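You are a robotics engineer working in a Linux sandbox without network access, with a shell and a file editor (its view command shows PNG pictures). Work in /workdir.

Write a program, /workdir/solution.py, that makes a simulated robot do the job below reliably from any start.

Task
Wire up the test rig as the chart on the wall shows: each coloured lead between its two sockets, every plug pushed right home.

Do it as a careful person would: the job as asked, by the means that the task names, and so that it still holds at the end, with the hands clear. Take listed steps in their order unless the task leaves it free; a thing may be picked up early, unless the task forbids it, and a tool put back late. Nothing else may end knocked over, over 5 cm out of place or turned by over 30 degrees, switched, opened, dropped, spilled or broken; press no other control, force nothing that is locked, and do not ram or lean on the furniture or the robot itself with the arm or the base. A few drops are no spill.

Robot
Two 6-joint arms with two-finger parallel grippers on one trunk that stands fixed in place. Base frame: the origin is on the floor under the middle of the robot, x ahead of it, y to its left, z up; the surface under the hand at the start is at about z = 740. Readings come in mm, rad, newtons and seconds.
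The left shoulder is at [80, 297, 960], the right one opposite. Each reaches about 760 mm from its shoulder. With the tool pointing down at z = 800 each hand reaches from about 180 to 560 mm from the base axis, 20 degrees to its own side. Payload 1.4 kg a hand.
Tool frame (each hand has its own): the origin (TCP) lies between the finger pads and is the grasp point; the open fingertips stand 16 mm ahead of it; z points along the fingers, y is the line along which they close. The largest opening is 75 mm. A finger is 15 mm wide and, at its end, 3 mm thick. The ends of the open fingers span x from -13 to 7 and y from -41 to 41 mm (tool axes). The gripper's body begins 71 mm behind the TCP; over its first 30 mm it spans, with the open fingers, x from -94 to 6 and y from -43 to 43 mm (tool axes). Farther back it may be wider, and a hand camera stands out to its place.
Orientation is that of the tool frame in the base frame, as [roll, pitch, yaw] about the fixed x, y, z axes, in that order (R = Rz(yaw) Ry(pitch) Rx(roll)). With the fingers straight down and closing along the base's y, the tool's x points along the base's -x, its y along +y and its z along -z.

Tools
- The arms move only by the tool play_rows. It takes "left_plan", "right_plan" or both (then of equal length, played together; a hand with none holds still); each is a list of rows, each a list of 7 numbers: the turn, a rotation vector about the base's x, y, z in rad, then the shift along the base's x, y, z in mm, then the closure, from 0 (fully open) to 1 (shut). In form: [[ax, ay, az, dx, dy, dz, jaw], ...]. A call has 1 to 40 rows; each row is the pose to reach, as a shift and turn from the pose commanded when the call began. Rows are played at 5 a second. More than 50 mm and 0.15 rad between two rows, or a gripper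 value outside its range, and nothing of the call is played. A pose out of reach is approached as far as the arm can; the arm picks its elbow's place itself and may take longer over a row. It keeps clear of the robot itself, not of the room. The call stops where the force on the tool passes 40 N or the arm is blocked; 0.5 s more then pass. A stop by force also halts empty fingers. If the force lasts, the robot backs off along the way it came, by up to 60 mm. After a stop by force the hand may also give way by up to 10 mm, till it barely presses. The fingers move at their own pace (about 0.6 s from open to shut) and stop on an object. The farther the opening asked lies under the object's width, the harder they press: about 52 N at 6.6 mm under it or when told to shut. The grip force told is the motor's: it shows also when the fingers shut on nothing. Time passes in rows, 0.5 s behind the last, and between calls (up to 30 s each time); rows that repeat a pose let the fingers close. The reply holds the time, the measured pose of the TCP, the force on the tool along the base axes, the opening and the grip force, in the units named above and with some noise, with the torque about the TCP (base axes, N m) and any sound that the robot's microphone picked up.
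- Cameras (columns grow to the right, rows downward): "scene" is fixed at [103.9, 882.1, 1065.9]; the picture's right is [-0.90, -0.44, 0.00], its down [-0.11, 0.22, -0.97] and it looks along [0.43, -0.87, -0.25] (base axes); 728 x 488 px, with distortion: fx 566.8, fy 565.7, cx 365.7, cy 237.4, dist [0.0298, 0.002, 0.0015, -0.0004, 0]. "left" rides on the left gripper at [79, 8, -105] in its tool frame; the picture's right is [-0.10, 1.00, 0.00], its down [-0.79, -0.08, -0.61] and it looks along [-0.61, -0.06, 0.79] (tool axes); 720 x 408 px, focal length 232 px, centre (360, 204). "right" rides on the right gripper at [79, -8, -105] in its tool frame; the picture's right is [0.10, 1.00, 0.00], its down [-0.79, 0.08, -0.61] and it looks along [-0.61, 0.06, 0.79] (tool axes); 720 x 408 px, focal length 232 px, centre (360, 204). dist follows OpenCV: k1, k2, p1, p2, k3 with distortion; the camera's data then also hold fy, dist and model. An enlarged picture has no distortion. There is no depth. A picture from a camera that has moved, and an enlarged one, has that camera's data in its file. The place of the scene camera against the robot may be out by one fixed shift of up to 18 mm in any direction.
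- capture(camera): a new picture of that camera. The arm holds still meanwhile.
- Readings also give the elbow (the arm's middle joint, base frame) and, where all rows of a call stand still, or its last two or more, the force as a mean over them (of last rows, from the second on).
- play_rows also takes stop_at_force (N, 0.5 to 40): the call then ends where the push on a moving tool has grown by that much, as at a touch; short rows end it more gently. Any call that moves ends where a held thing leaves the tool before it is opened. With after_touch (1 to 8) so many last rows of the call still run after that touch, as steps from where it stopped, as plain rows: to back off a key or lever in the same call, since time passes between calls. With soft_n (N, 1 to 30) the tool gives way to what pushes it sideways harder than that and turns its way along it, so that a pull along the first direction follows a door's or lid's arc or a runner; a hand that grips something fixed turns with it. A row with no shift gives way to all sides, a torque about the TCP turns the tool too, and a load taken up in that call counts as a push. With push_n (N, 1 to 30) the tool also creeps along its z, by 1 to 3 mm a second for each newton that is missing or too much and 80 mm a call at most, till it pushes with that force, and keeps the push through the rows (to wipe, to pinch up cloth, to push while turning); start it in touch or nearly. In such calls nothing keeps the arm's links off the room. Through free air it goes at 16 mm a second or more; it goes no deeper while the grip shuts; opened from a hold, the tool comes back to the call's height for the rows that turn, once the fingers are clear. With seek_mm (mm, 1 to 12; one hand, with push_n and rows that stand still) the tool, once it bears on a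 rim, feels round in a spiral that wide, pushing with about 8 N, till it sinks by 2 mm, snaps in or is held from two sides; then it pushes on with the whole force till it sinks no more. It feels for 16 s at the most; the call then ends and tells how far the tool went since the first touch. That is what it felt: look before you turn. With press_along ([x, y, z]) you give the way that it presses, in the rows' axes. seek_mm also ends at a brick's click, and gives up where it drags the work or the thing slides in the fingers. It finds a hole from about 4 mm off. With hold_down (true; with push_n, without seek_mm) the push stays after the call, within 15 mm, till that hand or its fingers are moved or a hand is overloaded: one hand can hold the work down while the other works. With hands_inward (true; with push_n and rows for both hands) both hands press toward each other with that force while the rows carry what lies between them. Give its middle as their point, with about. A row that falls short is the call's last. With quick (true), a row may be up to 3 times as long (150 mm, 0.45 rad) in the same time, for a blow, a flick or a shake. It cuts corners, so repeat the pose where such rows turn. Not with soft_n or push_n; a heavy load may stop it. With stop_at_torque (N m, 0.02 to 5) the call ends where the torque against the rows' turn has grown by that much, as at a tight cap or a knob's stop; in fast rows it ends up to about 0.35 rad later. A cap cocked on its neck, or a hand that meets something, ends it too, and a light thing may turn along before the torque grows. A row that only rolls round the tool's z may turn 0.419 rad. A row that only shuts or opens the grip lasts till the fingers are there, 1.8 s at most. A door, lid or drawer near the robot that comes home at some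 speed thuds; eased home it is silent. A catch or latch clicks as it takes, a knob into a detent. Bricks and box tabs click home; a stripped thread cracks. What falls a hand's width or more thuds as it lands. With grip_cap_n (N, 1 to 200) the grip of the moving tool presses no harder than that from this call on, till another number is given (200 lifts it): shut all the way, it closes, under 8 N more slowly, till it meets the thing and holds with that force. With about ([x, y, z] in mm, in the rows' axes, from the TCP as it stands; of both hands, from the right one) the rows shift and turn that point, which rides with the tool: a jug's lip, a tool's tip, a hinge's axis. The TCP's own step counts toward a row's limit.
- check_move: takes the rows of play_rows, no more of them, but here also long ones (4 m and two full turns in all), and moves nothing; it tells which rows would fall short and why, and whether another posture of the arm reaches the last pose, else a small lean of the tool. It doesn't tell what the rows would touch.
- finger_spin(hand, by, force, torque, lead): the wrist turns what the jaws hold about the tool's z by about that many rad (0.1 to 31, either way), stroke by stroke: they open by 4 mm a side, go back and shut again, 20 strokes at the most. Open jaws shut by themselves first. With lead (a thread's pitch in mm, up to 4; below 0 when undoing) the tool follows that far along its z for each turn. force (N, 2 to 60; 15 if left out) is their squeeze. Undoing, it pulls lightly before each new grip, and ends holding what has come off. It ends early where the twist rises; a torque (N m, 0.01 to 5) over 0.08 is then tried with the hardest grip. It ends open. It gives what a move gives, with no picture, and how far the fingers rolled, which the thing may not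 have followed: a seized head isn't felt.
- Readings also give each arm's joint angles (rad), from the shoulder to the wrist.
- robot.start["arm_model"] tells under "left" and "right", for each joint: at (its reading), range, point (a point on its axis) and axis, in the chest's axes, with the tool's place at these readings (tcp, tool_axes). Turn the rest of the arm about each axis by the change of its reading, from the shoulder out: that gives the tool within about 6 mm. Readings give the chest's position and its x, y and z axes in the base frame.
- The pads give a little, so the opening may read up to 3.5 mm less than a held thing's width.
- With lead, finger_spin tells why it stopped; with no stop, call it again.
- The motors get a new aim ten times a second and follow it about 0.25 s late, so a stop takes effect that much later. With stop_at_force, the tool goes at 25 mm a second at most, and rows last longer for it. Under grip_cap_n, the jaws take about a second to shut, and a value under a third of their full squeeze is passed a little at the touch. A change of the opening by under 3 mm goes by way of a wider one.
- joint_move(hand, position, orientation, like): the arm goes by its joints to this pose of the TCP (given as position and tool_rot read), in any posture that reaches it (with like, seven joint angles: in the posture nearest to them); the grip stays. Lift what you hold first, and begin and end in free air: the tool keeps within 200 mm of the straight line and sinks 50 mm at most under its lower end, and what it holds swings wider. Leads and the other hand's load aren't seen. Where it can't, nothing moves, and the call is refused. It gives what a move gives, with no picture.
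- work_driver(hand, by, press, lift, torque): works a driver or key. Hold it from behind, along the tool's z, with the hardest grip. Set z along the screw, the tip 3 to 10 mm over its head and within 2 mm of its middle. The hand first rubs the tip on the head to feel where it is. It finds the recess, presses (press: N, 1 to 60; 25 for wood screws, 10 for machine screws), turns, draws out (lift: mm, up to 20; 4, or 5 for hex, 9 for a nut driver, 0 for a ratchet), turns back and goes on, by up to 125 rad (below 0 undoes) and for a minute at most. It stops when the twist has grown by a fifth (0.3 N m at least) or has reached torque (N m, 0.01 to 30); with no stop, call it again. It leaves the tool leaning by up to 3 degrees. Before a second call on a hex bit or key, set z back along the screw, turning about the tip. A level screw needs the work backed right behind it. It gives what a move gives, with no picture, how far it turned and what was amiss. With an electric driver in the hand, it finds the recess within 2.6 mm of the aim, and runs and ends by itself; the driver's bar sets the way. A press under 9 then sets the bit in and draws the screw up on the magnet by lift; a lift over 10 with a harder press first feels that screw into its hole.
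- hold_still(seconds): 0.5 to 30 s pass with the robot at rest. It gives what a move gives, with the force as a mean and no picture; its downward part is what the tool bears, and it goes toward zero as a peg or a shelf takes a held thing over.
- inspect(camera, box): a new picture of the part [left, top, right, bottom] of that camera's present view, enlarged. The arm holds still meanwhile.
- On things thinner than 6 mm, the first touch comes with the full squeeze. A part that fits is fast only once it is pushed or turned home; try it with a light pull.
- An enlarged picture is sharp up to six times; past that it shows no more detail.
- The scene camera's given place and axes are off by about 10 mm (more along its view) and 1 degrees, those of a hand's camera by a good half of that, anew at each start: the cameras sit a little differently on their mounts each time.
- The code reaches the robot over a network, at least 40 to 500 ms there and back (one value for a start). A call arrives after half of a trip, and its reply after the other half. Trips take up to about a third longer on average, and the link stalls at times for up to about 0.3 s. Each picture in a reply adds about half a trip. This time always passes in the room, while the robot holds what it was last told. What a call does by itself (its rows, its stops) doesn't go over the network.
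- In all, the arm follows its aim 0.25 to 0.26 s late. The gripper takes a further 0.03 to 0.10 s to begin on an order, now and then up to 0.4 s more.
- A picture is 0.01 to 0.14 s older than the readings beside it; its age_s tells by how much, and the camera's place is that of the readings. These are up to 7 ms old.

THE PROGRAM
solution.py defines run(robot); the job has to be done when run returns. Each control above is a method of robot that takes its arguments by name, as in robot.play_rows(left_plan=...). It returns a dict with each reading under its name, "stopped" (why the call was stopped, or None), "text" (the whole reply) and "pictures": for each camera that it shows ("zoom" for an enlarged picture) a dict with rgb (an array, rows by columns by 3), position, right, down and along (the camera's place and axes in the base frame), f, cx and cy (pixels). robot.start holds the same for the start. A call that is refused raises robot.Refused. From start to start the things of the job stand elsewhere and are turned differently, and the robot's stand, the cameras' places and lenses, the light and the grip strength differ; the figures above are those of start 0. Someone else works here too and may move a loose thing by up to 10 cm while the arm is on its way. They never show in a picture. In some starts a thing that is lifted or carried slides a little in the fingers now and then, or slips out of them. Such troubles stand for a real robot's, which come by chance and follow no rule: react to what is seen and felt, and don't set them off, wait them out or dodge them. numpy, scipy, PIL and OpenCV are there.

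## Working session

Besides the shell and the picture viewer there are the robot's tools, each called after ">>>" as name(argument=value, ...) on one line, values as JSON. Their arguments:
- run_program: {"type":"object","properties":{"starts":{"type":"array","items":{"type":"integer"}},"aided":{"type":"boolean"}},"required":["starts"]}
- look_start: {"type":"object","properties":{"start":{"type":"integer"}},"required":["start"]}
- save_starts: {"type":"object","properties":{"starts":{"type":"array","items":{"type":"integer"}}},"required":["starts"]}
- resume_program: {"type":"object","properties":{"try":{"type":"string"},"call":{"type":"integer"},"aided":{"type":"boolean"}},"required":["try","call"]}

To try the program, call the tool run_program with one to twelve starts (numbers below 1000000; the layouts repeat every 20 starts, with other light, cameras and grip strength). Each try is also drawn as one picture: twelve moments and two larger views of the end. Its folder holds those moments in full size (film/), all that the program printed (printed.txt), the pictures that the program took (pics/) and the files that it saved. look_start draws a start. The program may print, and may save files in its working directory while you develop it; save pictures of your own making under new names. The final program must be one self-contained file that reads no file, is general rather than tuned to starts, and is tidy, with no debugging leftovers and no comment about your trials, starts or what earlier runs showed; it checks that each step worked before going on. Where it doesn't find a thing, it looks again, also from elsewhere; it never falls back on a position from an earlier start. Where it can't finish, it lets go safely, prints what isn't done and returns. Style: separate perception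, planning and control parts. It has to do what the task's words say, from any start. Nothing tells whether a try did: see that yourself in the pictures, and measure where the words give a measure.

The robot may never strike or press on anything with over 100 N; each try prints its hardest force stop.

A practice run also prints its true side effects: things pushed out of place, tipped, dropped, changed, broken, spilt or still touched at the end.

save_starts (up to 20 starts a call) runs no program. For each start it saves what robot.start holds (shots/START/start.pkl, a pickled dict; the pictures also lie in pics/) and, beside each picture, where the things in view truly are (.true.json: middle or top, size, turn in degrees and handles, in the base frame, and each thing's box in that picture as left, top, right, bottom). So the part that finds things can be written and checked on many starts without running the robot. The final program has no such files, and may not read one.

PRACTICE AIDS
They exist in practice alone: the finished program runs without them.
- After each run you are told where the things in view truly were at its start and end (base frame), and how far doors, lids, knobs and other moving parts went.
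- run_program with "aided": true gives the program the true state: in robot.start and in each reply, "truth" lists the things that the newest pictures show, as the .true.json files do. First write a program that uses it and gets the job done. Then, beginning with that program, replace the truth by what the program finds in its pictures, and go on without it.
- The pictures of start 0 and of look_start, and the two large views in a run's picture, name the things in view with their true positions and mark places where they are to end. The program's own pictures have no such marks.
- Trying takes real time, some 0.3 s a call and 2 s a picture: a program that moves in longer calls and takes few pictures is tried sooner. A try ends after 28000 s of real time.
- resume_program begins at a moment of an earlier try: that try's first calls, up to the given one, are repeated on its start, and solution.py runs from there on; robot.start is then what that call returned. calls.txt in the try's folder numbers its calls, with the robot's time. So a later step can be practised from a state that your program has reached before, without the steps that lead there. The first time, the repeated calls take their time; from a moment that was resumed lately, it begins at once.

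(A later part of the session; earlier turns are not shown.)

```bash
cd /workdir; cat src/e_held.py; cat t25.py; cat t23.py; cat sv.py
```

```text
def plug_contrast(view, like, frame):
    """How much more the picture has of a plug's colour inside the body's outline than outside."""
    points, normals = outline(view, frame, 3.0)
    inner, outer = (view.sample(view.project(apply(frame, points + way * normals)), like) for way in (-2, 2))
    return np.nan_to_num(inner - outer, nan=0.3).mean()


def slid_to_fit(view, like, frame, axis, lifts=(0.0,)):
    """A plug's frame, shifted along one of its own axes to where the picture shows it best.

    lifts: by how much it may seem to lie higher, which is allowed for but not taken over.
    """
    def worth(shift, lift):
        seeming = frame @ pose(position=axis * shift + Z * lift)
        return plug_contrast(view, like, seeming) - 0.004 * abs(shift) - 0.008 * abs(lift)

    shift, _ = max(itertools.product(np.arange(-12, 12.1, 0.5), lifts), key=lambda pair: worth(*pair))
    return frame @ pose(position=axis * shift)


def pin_first(views, frame):
    """A plug's frame, turned round if the (view, likeness) pairs show its sleeve at the front."""
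    ends = apply(frame, np.multiply.outer([[-1], [1]] * np.linspace(22, 32, 6), X))
    rear, front = sum(np.nan_to_num(view.sample(view.project(ends), like), nan=0.5).mean(1) for view, like in views)
    return frame @ pose(turn(Z * np.pi * (front > rear + 0.3)))


def plug_in_space(views, flat):
    """A plug's frame from two (view, likeness) pairs, since its cable may hold it off the bench.

    flat: where the first view shows it if it lies flat. Also returns the share of its outline found.
    """
    flat, _ = fit_plug(views[:1], flat, (5, 5, 1e-3, 1e-3, 1e-3, 0.2))
    flat = slid_to_fit(*views[0], flat, X)
    flat, _ = fit_plug(views[:1], flat, (5, 5, 1e-3, 1e-3, 1e-3, 0.2), reaches=(2.5, 1.5))
    ray = flat[:3, 3] - views[0][0].eye
    ray /= ray[2]
    guesses = [(shifted(flat, ray * lift) @ pose(turn(Y * dip)), 0.002 * abs(lift) + max(0.1 * dip, -0.4 * dip))
               for lift in np.arange(-3, 48, 1.5) for dip in np.radians(np.arange(-40, 41, 8))
               if lift > BODY[0] * abs(np.sin(dip)) - 3.5]
    frame, _ = max(guesses, key=lambda guess: sum(plug_contrast(*pair, guess[0]) for pair in views) - guess[1])
    frame, share = fit_plug(views, frame, (3, 3, 2, 0.1, 0.05, 0.15), reaches=(3.0, 2.0, 1.5))
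    along, place = pin_first(views, frame)[:3, 0], frame[:3, 3]
    if place[2] < BODY[2] + 2 and abs(along[2]) < 0.15:
        along = unit(along * [1, 1, 0])
    afloat = place[2] - BODY[2] - BODY[0] * abs(along[2])
    across = unit(np.cross(Z, along))
    return pose(np.c_[along, across, np.cross(along, across)], place - ray * afloat * (afloat < 2)), share


class Bench:
    """What lies on the bench, as far as the pictures have shown it."""

    def __init__(self):
        self.litter = np.full(BENCH.shape, np.nan, np.float32)
        self.lying = {colour: [] for colour in COLOURS}
        self.doubts = {colour: [] for colour in COLOURS}       # places where a plug was seen in error

    def note(self, view, wanted):
        """Take in a picture. wanted: for each colour, how many of its plugs lie about."""
        likes, points = likeness(view), BENCH.point(*np.indices(BENCH.shape))
        seen = view.sample(view.project(points), sum(likes.values()))
        self.litter = np.where(shows_bench(view, points), seen > 0.6, self.litter).astype(np.float32)

        def whole(plug):
            return shows_bench(view, apply(plug.frame, np.outer((-24, 0, 18), X))).all()

        for colour, count in wanted.items():
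            found, known = lying_plugs(view, colour, likes[colour]), self.lying[colour]
            ranked = sorted([plug for plug in found if whole(plug)] + [plug for plug in known if not whole(plug)],
                            key=lambda plug: -self.belief(plug) - 0.1 * (plug in found))
            kept = []
            for plug in ranked + [plug for plug in found if not whole(plug)]:
                if self.belief(plug) > 0.4 and all(plug.distance(other.place) > 20 for other in kept):
                    kept.append(plug)
            self.lying[colour] = kept[:count]

    def belief(self, plug):
        return plug.score - 0.22 * sum(plug.distance(place) < 25 for place in self.doubts[plug.colour])

    def forget(self, plug):
        self.lying[plug.colour] = [other for other in self.lying[plug.colour] if plug.distance(other.place) > 15]

    def doubt(self, plug):
        self.forget(plug)
        self.doubts[plug.colour].append(plug.place)

    def clutter(self, frames, xs=range(-30, 29, 3), ys=range(-18, 19, 3)):
        """For each plug's frame, how much lies on this part of the bench around it."""
        area = np.array([(x, y, 0, 1) for x in xs for y in ys], float)
        return on_bench(self.litter, (frames @ area.T).transpose(0, 2, 1)[..., :3], 0.15).mean(1)


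# ----------------------------------------------------------------------------------------------
# Perception: a plug in the hand or in its socket
# ----------------------------------------------------------------------------------------------

def colour_steps(view, inner, outer, own):
    """How clearly the plug's own colour ends between each inner point and its outer one (0 to 1)."""
    inside, outside = (tint(view.sample(view.project(points)), own) for points in (inner, outer))
    step = np.linalg.norm(inside - outside, axis=-1)
    foreign = [np.linalg.norm(side * np.float32([1, 1, 0.25]), axis=-1) for side in (inside, outside)]
    return np.nan_to_num(np.tanh(step / 0.2) * (0.6 + 0.4 * np.tanh((foreign[1] - foreign[0]) / 0.1)), nan=0.2)


def rear_ridge(view, frame, shifts):
    """How clearly a plug's lit top ends at its shaded back, for each shift of the plug (0 to 1)."""
    top, back = (np.array([(x, y, z) for y in np.linspace(-4, 4, 9)]) + shifts[:, None]
                 for x, z in ((0.5 - BODY[0], BODY[2] - 0.3), (-BODY[0], BODY[2] - 1.7)))
    step = tint(*(view.sample(view.project(apply(frame, line))) for line in (top, back)))[..., 2]
    return np.nan_to_num(np.tanh(np.maximum(step, 0) / 0.15), nan=0.2).mean(1)


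def own_colour(view, frame, profile):
    """A plug's colour, from lines across it at these (x, z) of its frame."""
    points = [[(x, y, z) for x, z in profile for y in np.linspace(-4, 4, 9)]]
    return np.nanmedian(view.sample(view.project(apply(frame, points)))[0], axis=0)


def held_plug(view, frame):
    """Find how high and how steeply a plug sits between the fingers, from its front and rear edges."""
    lifts = np.arange(-10, 10.1, 0.2)
    own = own_colour(view, frame, ((-14, 4), (-14, -2), (-8, 6)))

    def edge(x, z, ys):
        points = np.array([[(x, y, z + lift) for y in ys] for lift in lifts])
        return colour_steps(view, *(apply(frame, points + Z * way * np.sign(z)) for way in (-0.5, 0.5)), own)

    front = np.sort(edge(BODY[0] - 1, BODY[2], np.linspace(-4, 4, 12)), axis=1)[:, :9].mean(1)
    corners = [edge(1 - BODY[0], -BODY[2], side * np.linspace(3, 4.6, 4)).mean(1) for side in (-1, 1)]
    rear = (0.4 * np.max(corners, axis=0) + 0.25 * np.min(corners, axis=0)
            + 0.35 * rear_ridge(view, frame, np.outer(lifts, Z)))
    front, rear = (ndimage.gaussian_filter1d(profile, 1.5) for profile in (front, rear))
    unlikely = 0.04 * (np.abs(lifts[:, None]) + np.abs(lifts) + np.abs(lifts[:, None] - lifts))
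    i, k = np.unravel_index((front[:, None] + rear - unlikely).argmax(), unlikely.shape)
    pitch = np.arctan2(lifts[i] - lifts[k], 2 * BODY[0] - 2)
    return frame @ pose(turn(-Y * pitch), Z * (lifts[i] + lifts[k]) / 2)


def colour_share(view, like, frame):
    """How much of a plug's top has its colour."""
    top = [[(x, y, BODY[2]) for x in np.linspace(-10, 10, 9) for y in np.linspace(-3, 3, 5)]]
    return np.nan_to_num(view.sample(view.project(apply(frame, top)), like), nan=0.5).mean()


def seated_plug(view, socket):
    """How far a socket's plug is from home, its roll, and how clearly its outline shows (0 to 1)."""
    gaps, rolls = np.arange(-1.0, 13.0, 0.25), np.radians(np.arange(-45, 45, 5))
    own = own_colour(view, in_socket(socket), ((-12, 5), (-8, 5), (-4, 5), (0, 5)))
    shifts, scores = -np.outer(gaps, X), []
    for roll in rolls:
        frame = in_socket(socket, 0.0, roll)
        points, normals = outline(view, frame, 0.7)
        inner, outer = (apply(frame, points + way * normals + shifts[:, None]) for way in (-0.6, 0.6))
        steps, front = colour_steps(view, inner, outer, own), normals[:, 0] > 0.3
        scores.append((steps[:, front].mean(1) + steps[:, ~front].mean(1) + rear_ridge(view, frame, shifts)) / 3)
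    scores = ndimage.gaussian_filter1d(scores, 1.5, axis=1)
    k, i = np.unravel_index(scores.argmax(), scores.shape)
    return gaps[i], rolls[k], scores[k, i]


import sys,glob,os,json,cv2,numpy as np
from main import *
from vw import grid
run='runs/027_start215'
F=sorted(glob.glob(run+'/pics/*.png'),key=lambda f:int(os.path.basename(f).split('_')[0]))
C=[l.split() for l in open(run+'/calls.txt') if l.split()[-1] in('capture','inspect')]
F=dict(zip([int(c[0]) for c in C],F[len(F)-len(C):]))
def V(n):
    p=json.load(open(F[n][:-3]+'json'));p['rgb']=cv2.imread(F[n])[...,::-1]
    v=View(p,inverse(pose(position=(550,188,740)))@given_camera(p));return v
ims=[]
for n in(575,591):
    w,z=V(n-1),V(n);b=bench_colour(w);L=likeness(z,b);print(n,b)
    m=max(('orange','red','yellow'),key=lambda c:L[c].sum())
    ims+=[w.rgb[::-1,::-1],z.rgb[::-1,::-1],np.dstack([L['red'],L['orange'],L['yellow']])[::-1,::-1]*255]
    for y,x in((230,360),(200,360)): print(z.rgb[y,x],tint(z.rgb[y,x],b).round(2))
grid(ims,3,'v/m.png',0.8)
def fit_camera(view, marks, expected, shift_spread, turn_spread):
    spread = np.repeat([shift_spread, turn_spread], 3)
    def misses(step): return np.r_[robust(marks.misses(view, nudged(expected, step * spread))), step]
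    view.camera = nudged(expected, least_squares(misses, difference(view.camera, expected) / spread, method="lm", max_nfev=200).x * spread)
ims=[]
for n,s in((578,12),(591,8),(575,13)):
    w,z=V(n-1),V(n);e=w.camera.copy();best=[]
    for dy in range(-24,25,8):
      for dz in range(-24,25,8):
        w.camera=shifted(e,(0,dy,dz))
        try:
            for reach in(6,4,3,2): m=edge_marks(w,reach)+ring_marks(w);fit_camera(w,m,e,15,.06)
        except Exception as x: continue
        best.append(((np.abs(m.misses(w))<1).sum(),w.camera))
    k,cam=max(best,key=lambda b:b[0]);w.camera=z.camera=cam
    g,r,q=seated_plug(z,s);print(n,k,difference(cam,e).round(2),g,np.degrees(r),q,colour_share(z,likeness(z,bench_colour(w))['orange' if s!=13 else 'white'],in_socket(s,g,r)))
    im=z.rgb.copy()
    for p in z.project(apply(in_socket(s,g,r),outline(z,in_socket(s,g,r))[0])): cv2.circle(im,tuple(p.round().astype(int).tolist()),1,(0,0,255),-1)
    ims+=[w.rgb[::-1,::-1],im[::-1,::-1]]
grid(ims,2,'v/m.png',1)
import sys,pickle,numpy as np
np.set_printoptions(precision=2,suppress=True,linewidth=220)
run,side,a,b=sys.argv[1],sys.argv[2],int(sys.argv[3]),int(sys.argv[4])
L=pickle.load(open('runs/'+run+'/log.pkl','rb'))
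for n in range(a,b+1):
    e=L[n];r=e['r']
    if side+'_plan' not in e['kw'] and len(sys.argv)<6: continue
    p=e['kw'].get(side+'_plan')
    t=[l for l in r['text'].split('\n') if not l.startswith(('left_','right_','time','chest'))]
    print(n,len(p) if p else '',np.array(p[-1][:6]) if p else '',np.array(r[side+'_position']).round(0),np.array(r[side+'_joint angles']),'el',np.array(r[side+'_elbow']).round(0),'F',np.array(r[side+'_contact_force']).round(0),r[side+'_grip_width'],' '.join(t)[:260])
print(L[0]['r']['arm_model'][side]['range'])
"""sv.py RUN COLS SCALE calls... -> v/m.png ; load(run) -> entries with rebuilt Views"""
import sys,glob,os,pickle,cv2,numpy as np
from main import *
from vw import grid
np.set_printoptions(precision=1,suppress=True,linewidth=200)
def load(run):
    run=run if run.startswith('runs') else 'runs/'+run
    E=pickle.load(open(run+'/views.pkl','rb'))
    files=sorted(glob.glob(run+'/pics/*.png'),key=lambda f:int(os.path.basename(f).split('_')[0]))
    for e,f in zip(E,files[len(files)-len(E):]): e['file']=f;e['run']=run[5:]
    return E
def view(e):
    v=View.__new__(View);v.rgb=cv2.imread(e['file'])[...,::-1].astype(np.float32);d=e['view']
    v.camera,v.lens=d['camera'],d['lens'];v.hidden=np.unpackbits(d['hidden'])[:v.rgb[...,0].size].reshape(v.rgb.shape[:2])>0
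    return v
def label(im,t):
    im=np.ascontiguousarray(im);cv2.putText(im,t,(4,14),0,.5,(0,0,0),3);cv2.putText(im,t,(4,14),0,.5,(255,255,0),1);return im
if __name__=='__main__':
    E=load(sys.argv[1]);want=[]
    for a in sys.argv[4:]:
        lo,_,hi=a.partition('-');want+=[e for e in E if int(lo)<=e['n']<=int(hi or lo)]
    grid([label(view(e).rgb[::-1,::-1][(60 if not e['zoom'] else 0):],'%d %s'%(e['n'],'/'.join(e['stack'][1:-1]))) for e in want],int(sys.argv[2]),'v/m.png',float(sys.argv[3]))
```

```bash
cd /workdir; cat src/a_base.py; cat src/d_plugs.py; ls runs | tail -60
```

```text
"""Wire up the test rig as the chart on the wall shows.

Lengths are in mm. Unless a name says otherwise, places are in the rig frame: its origin lies on
the bench under the driver's middle socket, x points into the boxes, y to the left and z up.
"""
import copy
import itertools
from dataclasses import dataclass

import cv2
import numpy as np
from scipy import ndimage
from scipy.optimize import least_squares
from scipy.spatial.transform import Rotation

# ----------------------------------------------------------------------------------------------
# The shapes of things
# ----------------------------------------------------------------------------------------------

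# name: (middle y, width, top z, sockets from left to right)
BOXES = {
    "SUPPLY": (190.0, 102.0, 127.0, ("+12V", "0V", "+5V")),
    "DRIVER": (0.0, 248.0, 71.0, ("GND", "VIN", "AUX", "M2", "M1", "RET", "OUT")),
    "MOTOR": (-180.0, 75.0, 71.0, ("A", "B")),
    "END STOP": (-274.0, 75.0, 71.0, ("C", "NC")),
    "MAGNET": (-368.0, 75.0, 71.0, ("X", "Y")),
}
SOCKET_PITCH, SOCKET_HEIGHT, RING_RADIUS = 32.0, 42.0, 7.0
SOCKET_NAMES = [f"{box} {label}" for box, spec in BOXES.items() for label in spec[3]]
SOCKETS = np.array([[0.0, middle + SOCKET_PITCH * ((len(labels) - 1) / 2 - i), SOCKET_HEIGHT]
                    for middle, _, _, labels in BOXES.values() for i in range(len(labels))])
EDGE_DEPTH = 1.0                                 # the rounded edges lie this far behind the rings
FOOT = 2.0                                       # the boxes stand this far above the bench
BENCH_Z = 740.0                                  # in the base frame
X, Y, Z = np.eye(3)


class Trouble(Exception):
    """A step did not work."""


# ----------------------------------------------------------------------------------------------
# Geometry
# ----------------------------------------------------------------------------------------------

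def pose(rotation=np.eye(3), position=(0, 0, 0)):
    matrix = np.eye(4)
    matrix[:3, :3], matrix[:3, 3] = rotation, position
    return matrix


def turn(vector):
    return cv2.Rodrigues(np.asarray(vector, float))[0]


def turn_vector(rotation):
    return Rotation.from_matrix(rotation).as_rotvec()


def inverse(matrix):
    return pose(matrix[:3, :3].T, -matrix[:3, :3].T @ matrix[:3, 3])


def apply(matrix, points):
    return np.asarray(points, float) @ matrix[:3, :3].T + matrix[:3, 3]


def nudged(matrix, step):
    """The pose shifted by step[:3] and turned about its own origin by step[3:]."""
    return pose(turn(step[3:]) @ matrix[:3, :3], matrix[:3, 3] + step[:3])


def shifted(matrix, shift):
    return pose(matrix[:3, :3], matrix[:3, 3] + shift)


def difference(goal, start):
    """The step for which nudged(start, step) is goal."""
    return np.r_[goal[:3, 3] - start[:3, 3], turn_vector(goal[:3, :3] @ start[:3, :3].T)]


def unit(vector):
    return vector / np.maximum(np.linalg.norm(vector, axis=-1, keepdims=True), 1e-9)


def wrap(angle):
    return (angle + np.pi) % (2 * np.pi) - np.pi


# ----------------------------------------------------------------------------------------------
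# Perception: leads and plugs
# ----------------------------------------------------------------------------------------------

# A plug's frame lies in the middle of its body; x points along its pin.
BODY = np.array([14.0, 6.0, 6.0])                # half sizes
ROUNDING, PIN_LENGTH = 1.2, 13.0

# Each material against the bench, lit and shaded: log of red to green, of blue to green, of brightness.
MATERIALS = {
    "green": [(-0.95, -0.30, -0.35), (-0.70, -0.20, -0.80)],
    "red": [(0.88, 0.20, -0.35), (0.68, 0.30, -0.85)],
    "white": [(-0.09, 0.13, 0.55), (-0.06, 0.12, -0.25)],
    "black": [(-0.12, 0.25, -0.60), (-0.15, 0.32, -1.30)],
    "orange": [(0.38, -0.42, 0.00), (0.42, -0.10, -0.60)],
    "yellow": [(0.00, -0.95, 0.05), (0.06, -0.45, -0.55)],
    "blue": [(-0.55, 0.72, -0.15), (-0.40, 0.60, -0.75)],
    "bench": [(0.00, -0.02, 0.25), (0.00, 0.07, -0.65)],
}
COLOURS = list(MATERIALS)[:-1]
BENCH = Sheet(np.array([-8.0, 360.0, BODY[2]]), -X, -Y, (310, 1000))


@dataclass(eq=False)
class Plug:
    colour: str
    frame: np.ndarray
    score: float = 1.0

    @property
    def place(self):
        return self.frame[:3, 3]

    @property
    def yaw(self):
        return np.arctan2(self.frame[1, 0], self.frame[0, 0])

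    def distance(self, place):
        """How far a place lies from the plug, seen from above."""
        return np.linalg.norm((self.place - place)[:2])


def level_frame(position, yaw):
    return pose(turn(Z * yaw), position)


def in_socket(socket, gap=0.0, roll=0.0):
    """The frame of a plug on a socket's axis, that far from home."""
    return pose(turn(X * roll), SOCKETS[socket] - X * (BODY[0] + gap))


def centred(held):
    """A plug's frame in the tool's, once the pads have squared it and brought it to their middle."""
    along = unit(held[:3, 0] * [1, 0, 1])
    across = Y * np.sign(held[1, 1])
    return pose(np.c_[along, across, np.cross(along, across)], held[:3, 3] * [1, 0, 1])


def tint(rgb, reference):
    ratio = np.log(rgb + 8) - np.log(reference + 8)
    return np.stack([ratio[..., 0] - ratio[..., 1], ratio[..., 2] - ratio[..., 1], ratio.mean(-1)], -1)


def bench_colour(view):
    patch = view.flatten(Sheet(np.array([-10.0, 320.0, 0.0]), -4 * X, -4 * Y, (60, 240))).reshape(-1, 3)
    patch = patch[np.isfinite(patch).all(1)]
    if len(patch) < 20:
        raise Trouble("the picture does not show the bench")
    return np.median(patch, axis=0)


def likeness(view, bench=None):
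    """For each lead's colour, a picture of how much each pixel looks like it (0 to 1)."""
    weights = np.float32([1, 1, 0.35])
    seen = tint(cv2.GaussianBlur(view.rgb, (0, 0), 0.7), bench_colour(view) if bench is None else bench) * weights
    distances = []
    for lit, shaded in np.float32(list(MATERIALS.values())) * weights:
        offset, span = seen - lit, shaded - lit
        distances.append(((offset - np.clip(offset @ span / (span @ span), 0, 1)[..., None] * span) ** 2).sum(-1))
    nearness = 1 / (np.float32(distances) + 4e-4)
    return dict(zip(COLOURS, nearness / nearness.sum(0)))


def plug_template():
    """Points in a lying plug's frame, their way out of the plug, and how its colour counts there."""
    groups = [(np.linspace(-12, 12, 7), (-4.5, -1.5, 1.5, 4.5), (0, 0), 0.8),
              ((-17, -19.5, -22), (-1.5, 1.5), (0, 0), 0.12),
              ((-25, -28, -31), (0,), (0, 0), 0.08),
              ((17, 20, 23), (-4, 0, 4), (1, 0), -0.3)]
    for side in (-1, 1):
        groups += [(np.linspace(-12, 12, 5), (9 * side,), (0, side), -0.1),
                   ((-20, -24, -28), (7.5 * side,), (-1, 0.3 * side), -0.07)]
    rows = [(x, y, 0, *out, 0, weight / len(xs) / len(ys)) for xs, ys, out, weight in groups for x in xs for y in ys]
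    return np.split(np.array(rows, float), [3, 6], axis=1)


def plug_parts(frame):
    """The body and the sleeve of a plug, as convex parts."""
    corners = np.array(list(itertools.product((-1, 1), repeat=3)))
    return [apply(frame, corners * BODY), apply(frame, corners * (8, 4, 4) - X * (BODY[0] + 6))]


def shows_bench(view, points):
    """Which of these points on the bench the picture shows from steeply enough."""
    steep = np.linalg.norm(points - view.eye, axis=-1) < 2.7 * view.eye[2]
    return steep & np.isfinite(view.sample(view.project(points))[..., 0])


def on_bench(flat, points, unknown):
    """Look up points in a picture that lies on the bench."""
    cells = BENCH.cell(points)[..., ::-1].astype(np.float32)
    values = cv2.remap(flat, cells, None, cv2.INTER_LINEAR, borderValue=np.nan)
    return np.where(np.isnan(values), unknown, values)


def cable_cue(flat, frame):
    """How much more clearly a cable runs on behind a plug than before it (-1 to 1)."""
    fan = np.array([[(x, y * x / 4, 0) for y in np.linspace(-1, 1, 15)] for x in (32, 36, 40, 44)])
    behind, before = (on_bench(flat, apply(frame, fan * way), 0.0).max(1).mean() for way in (-1, 1))
    return behind - before


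def lying_plugs(view, colour, like):
    """The plugs of this colour that lie on the bench, the clearest first."""
    template, outward, weights = plug_template()
    yaws = np.radians(np.arange(-180, 180, 7.5))
    points = BENCH.point(*np.indices(BENCH.shape))
    pixels, shown = view.project(points), shows_bench(view, points)
    plugs = []
    while len(plugs) < 3:
        flat = np.where(shown, view.sample(pixels, like), np.float32(np.nan))
        solid = cv2.blur(np.nan_to_num(flat), (8, 8))[::2, ::2]
        places = points[::2, ::2][solid > max(0.55, np.sort(solid, None)[-3000])]
        if not len(places):
            break
        smear = (places - view.eye) * [1, 1, 0] * BODY[2] / view.eye[2]
        scores = np.empty((len(places), len(yaws)))
        for k, yaw in enumerate(yaws):
            rotation = turn(Z * yaw).T
            aside = np.sign(smear @ (outward @ rotation).T)[..., None] * smear[:, None]
            scores[:, k] = on_bench(flat, places[:, None] + template @ rotation + aside, 0.4) @ weights[:, 0]
        i, k = np.unravel_index(scores.argmax(), scores.shape)
        if scores[i, k] < 0.5:
            break
        near = np.linalg.norm(places - places[i], axis=1) < 15
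        reverse = scores * np.outer(near, np.cos(yaws - yaws[k]) < -0.8)
        both = [Plug(colour, level_frame(places[i], yaws[k]), scores[i, k])
                for i, k in ((i, k), np.unravel_index(reverse.argmax(), scores.shape))]
        plugs.append(max(both, key=lambda plug: plug.score + 0.2 * cable_cue(flat, plug.frame)))
        like = np.where(cover(view, plug_parts(plugs[-1].frame), view.lens[0, 0] / 200), np.float32(0), like)
    return plugs


def outline(view, frame, spacing=1.5):
    """Points on the outline of a plug's body (plug frame), each with its outward normal."""
    eye, inner = apply(inverse(frame), view.eye), BODY - ROUNDING
    points, normals = [], []
    for along in range(3):
        for signs in itertools.product((-1, 1), repeat=2):
            corner = np.insert(signs, along, 0)
            if np.sum((eye * corner > inner)[corner != 0]) != 1:
                continue
            steps = np.linspace(-1, 1, round(2 * inner[along] / spacing)) * (inner[along] - 0.5)
            edge = corner * inner + steps[:, None] * np.eye(3)[along]
            normal = unit(np.cross(edge - eye, np.eye(3)[along]))
            normal *= np.sign(normal @ corner)[:, None]
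            points.append(edge + ROUNDING * normal)
            normals.append(normal)
    points, normals = np.concatenate(points), np.concatenate(normals)
    rays = unit(points - eye)
    sleeve = np.outer(np.linspace(-BODY[0] - 30, -BODY[0], 16), X) - eye
    distance = np.linalg.norm(np.cross(rays[:, None], sleeve), axis=2)
    free = (distance > np.linspace(1.5, 5.5, 16)).all(1) | (points[:, 0] > -BODY[0] + 6)
    return points[free], normals[free]


def fit_plug(views, frame, freedoms, reaches=(5.0, 2.5, 1.5), step=0.25):
    """Fit a plug's frame to its outline in (view, likeness) pairs.

    freedoms: how far it may be off, as shifts and turns along its own axes.
    Returns the frame and the share of the outline that was found.
    """
    freedoms, expected, change, share = np.array(freedoms, float), frame, np.zeros(6), 0.0

    def moved(change):
        return expected @ nudged(np.eye(4), change * freedoms)

    for reach in reaches:
        offsets = np.arange(-reach - 1, reach + 1 + step, step)
        found, total = [], 0
        for view, like in views:
            points, normals = outline(view, frame)
            lines = apply(frame, points[:, None] + offsets[:, None] * normals[:, None])
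            drops = -ndimage.gaussian_filter1d(view.sample(view.project(lines), like), 0.6 / step, axis=1, order=1)
            total += np.isfinite(drops).all(1).sum()
            for point, normal, drop in zip(points, normals, drops):
                place, height = peak(np.nan_to_num(drop) * (1 - 0.4 * (offsets / offsets[-1]) ** 2))
                if height > 0.1 * step and np.isfinite(drop).all():
                    found.append((point, frame[:3, :3] @ normal,
                                  apply(frame, point + normal * (offsets[0] + place[0] * step))))
        if len(found) < 6:
            return frame, 0.0
        points, normals, seen = map(np.array, zip(*found))

        def gaps(change):
            return ((apply(moved(change), points) - seen) * normals).sum(1)

        change = least_squares(lambda c: np.r_[robust(gaps(c) / (0.2 * reach)), c], change, method="lm").x
        frame, share = moved(change), np.sum(np.abs(gaps(change)) < 0.8) / total
    return frame, share


020_start57
020_start58
020_start59
020_start60
020_start62
020_start66
020_start68
020_start71
021_start77
021_start79
021_start89
021_start91
021_start97
021_start99
022_start99
023_start99
024_start117
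024_start119
024_start139
024_start65
024_start70
024_start72
024_start73
024_start74
024_start75
024_start76
024_start78
024_start84
025_start124
025_start130
025_start132
025_start134
025_start137
025_start157
025_start159
025_start179
026_start200
026_start201
026_start202
026_start203
026_start204
026_start205
026_start206
026_start207
026_start208
026_start209
026_start210
026_start211
027_start212
027_start213
027_start214
027_start215
027_start216
027_start217
027_start218
027_start219
027_start226
027_start230
027_start237
027_start239
```

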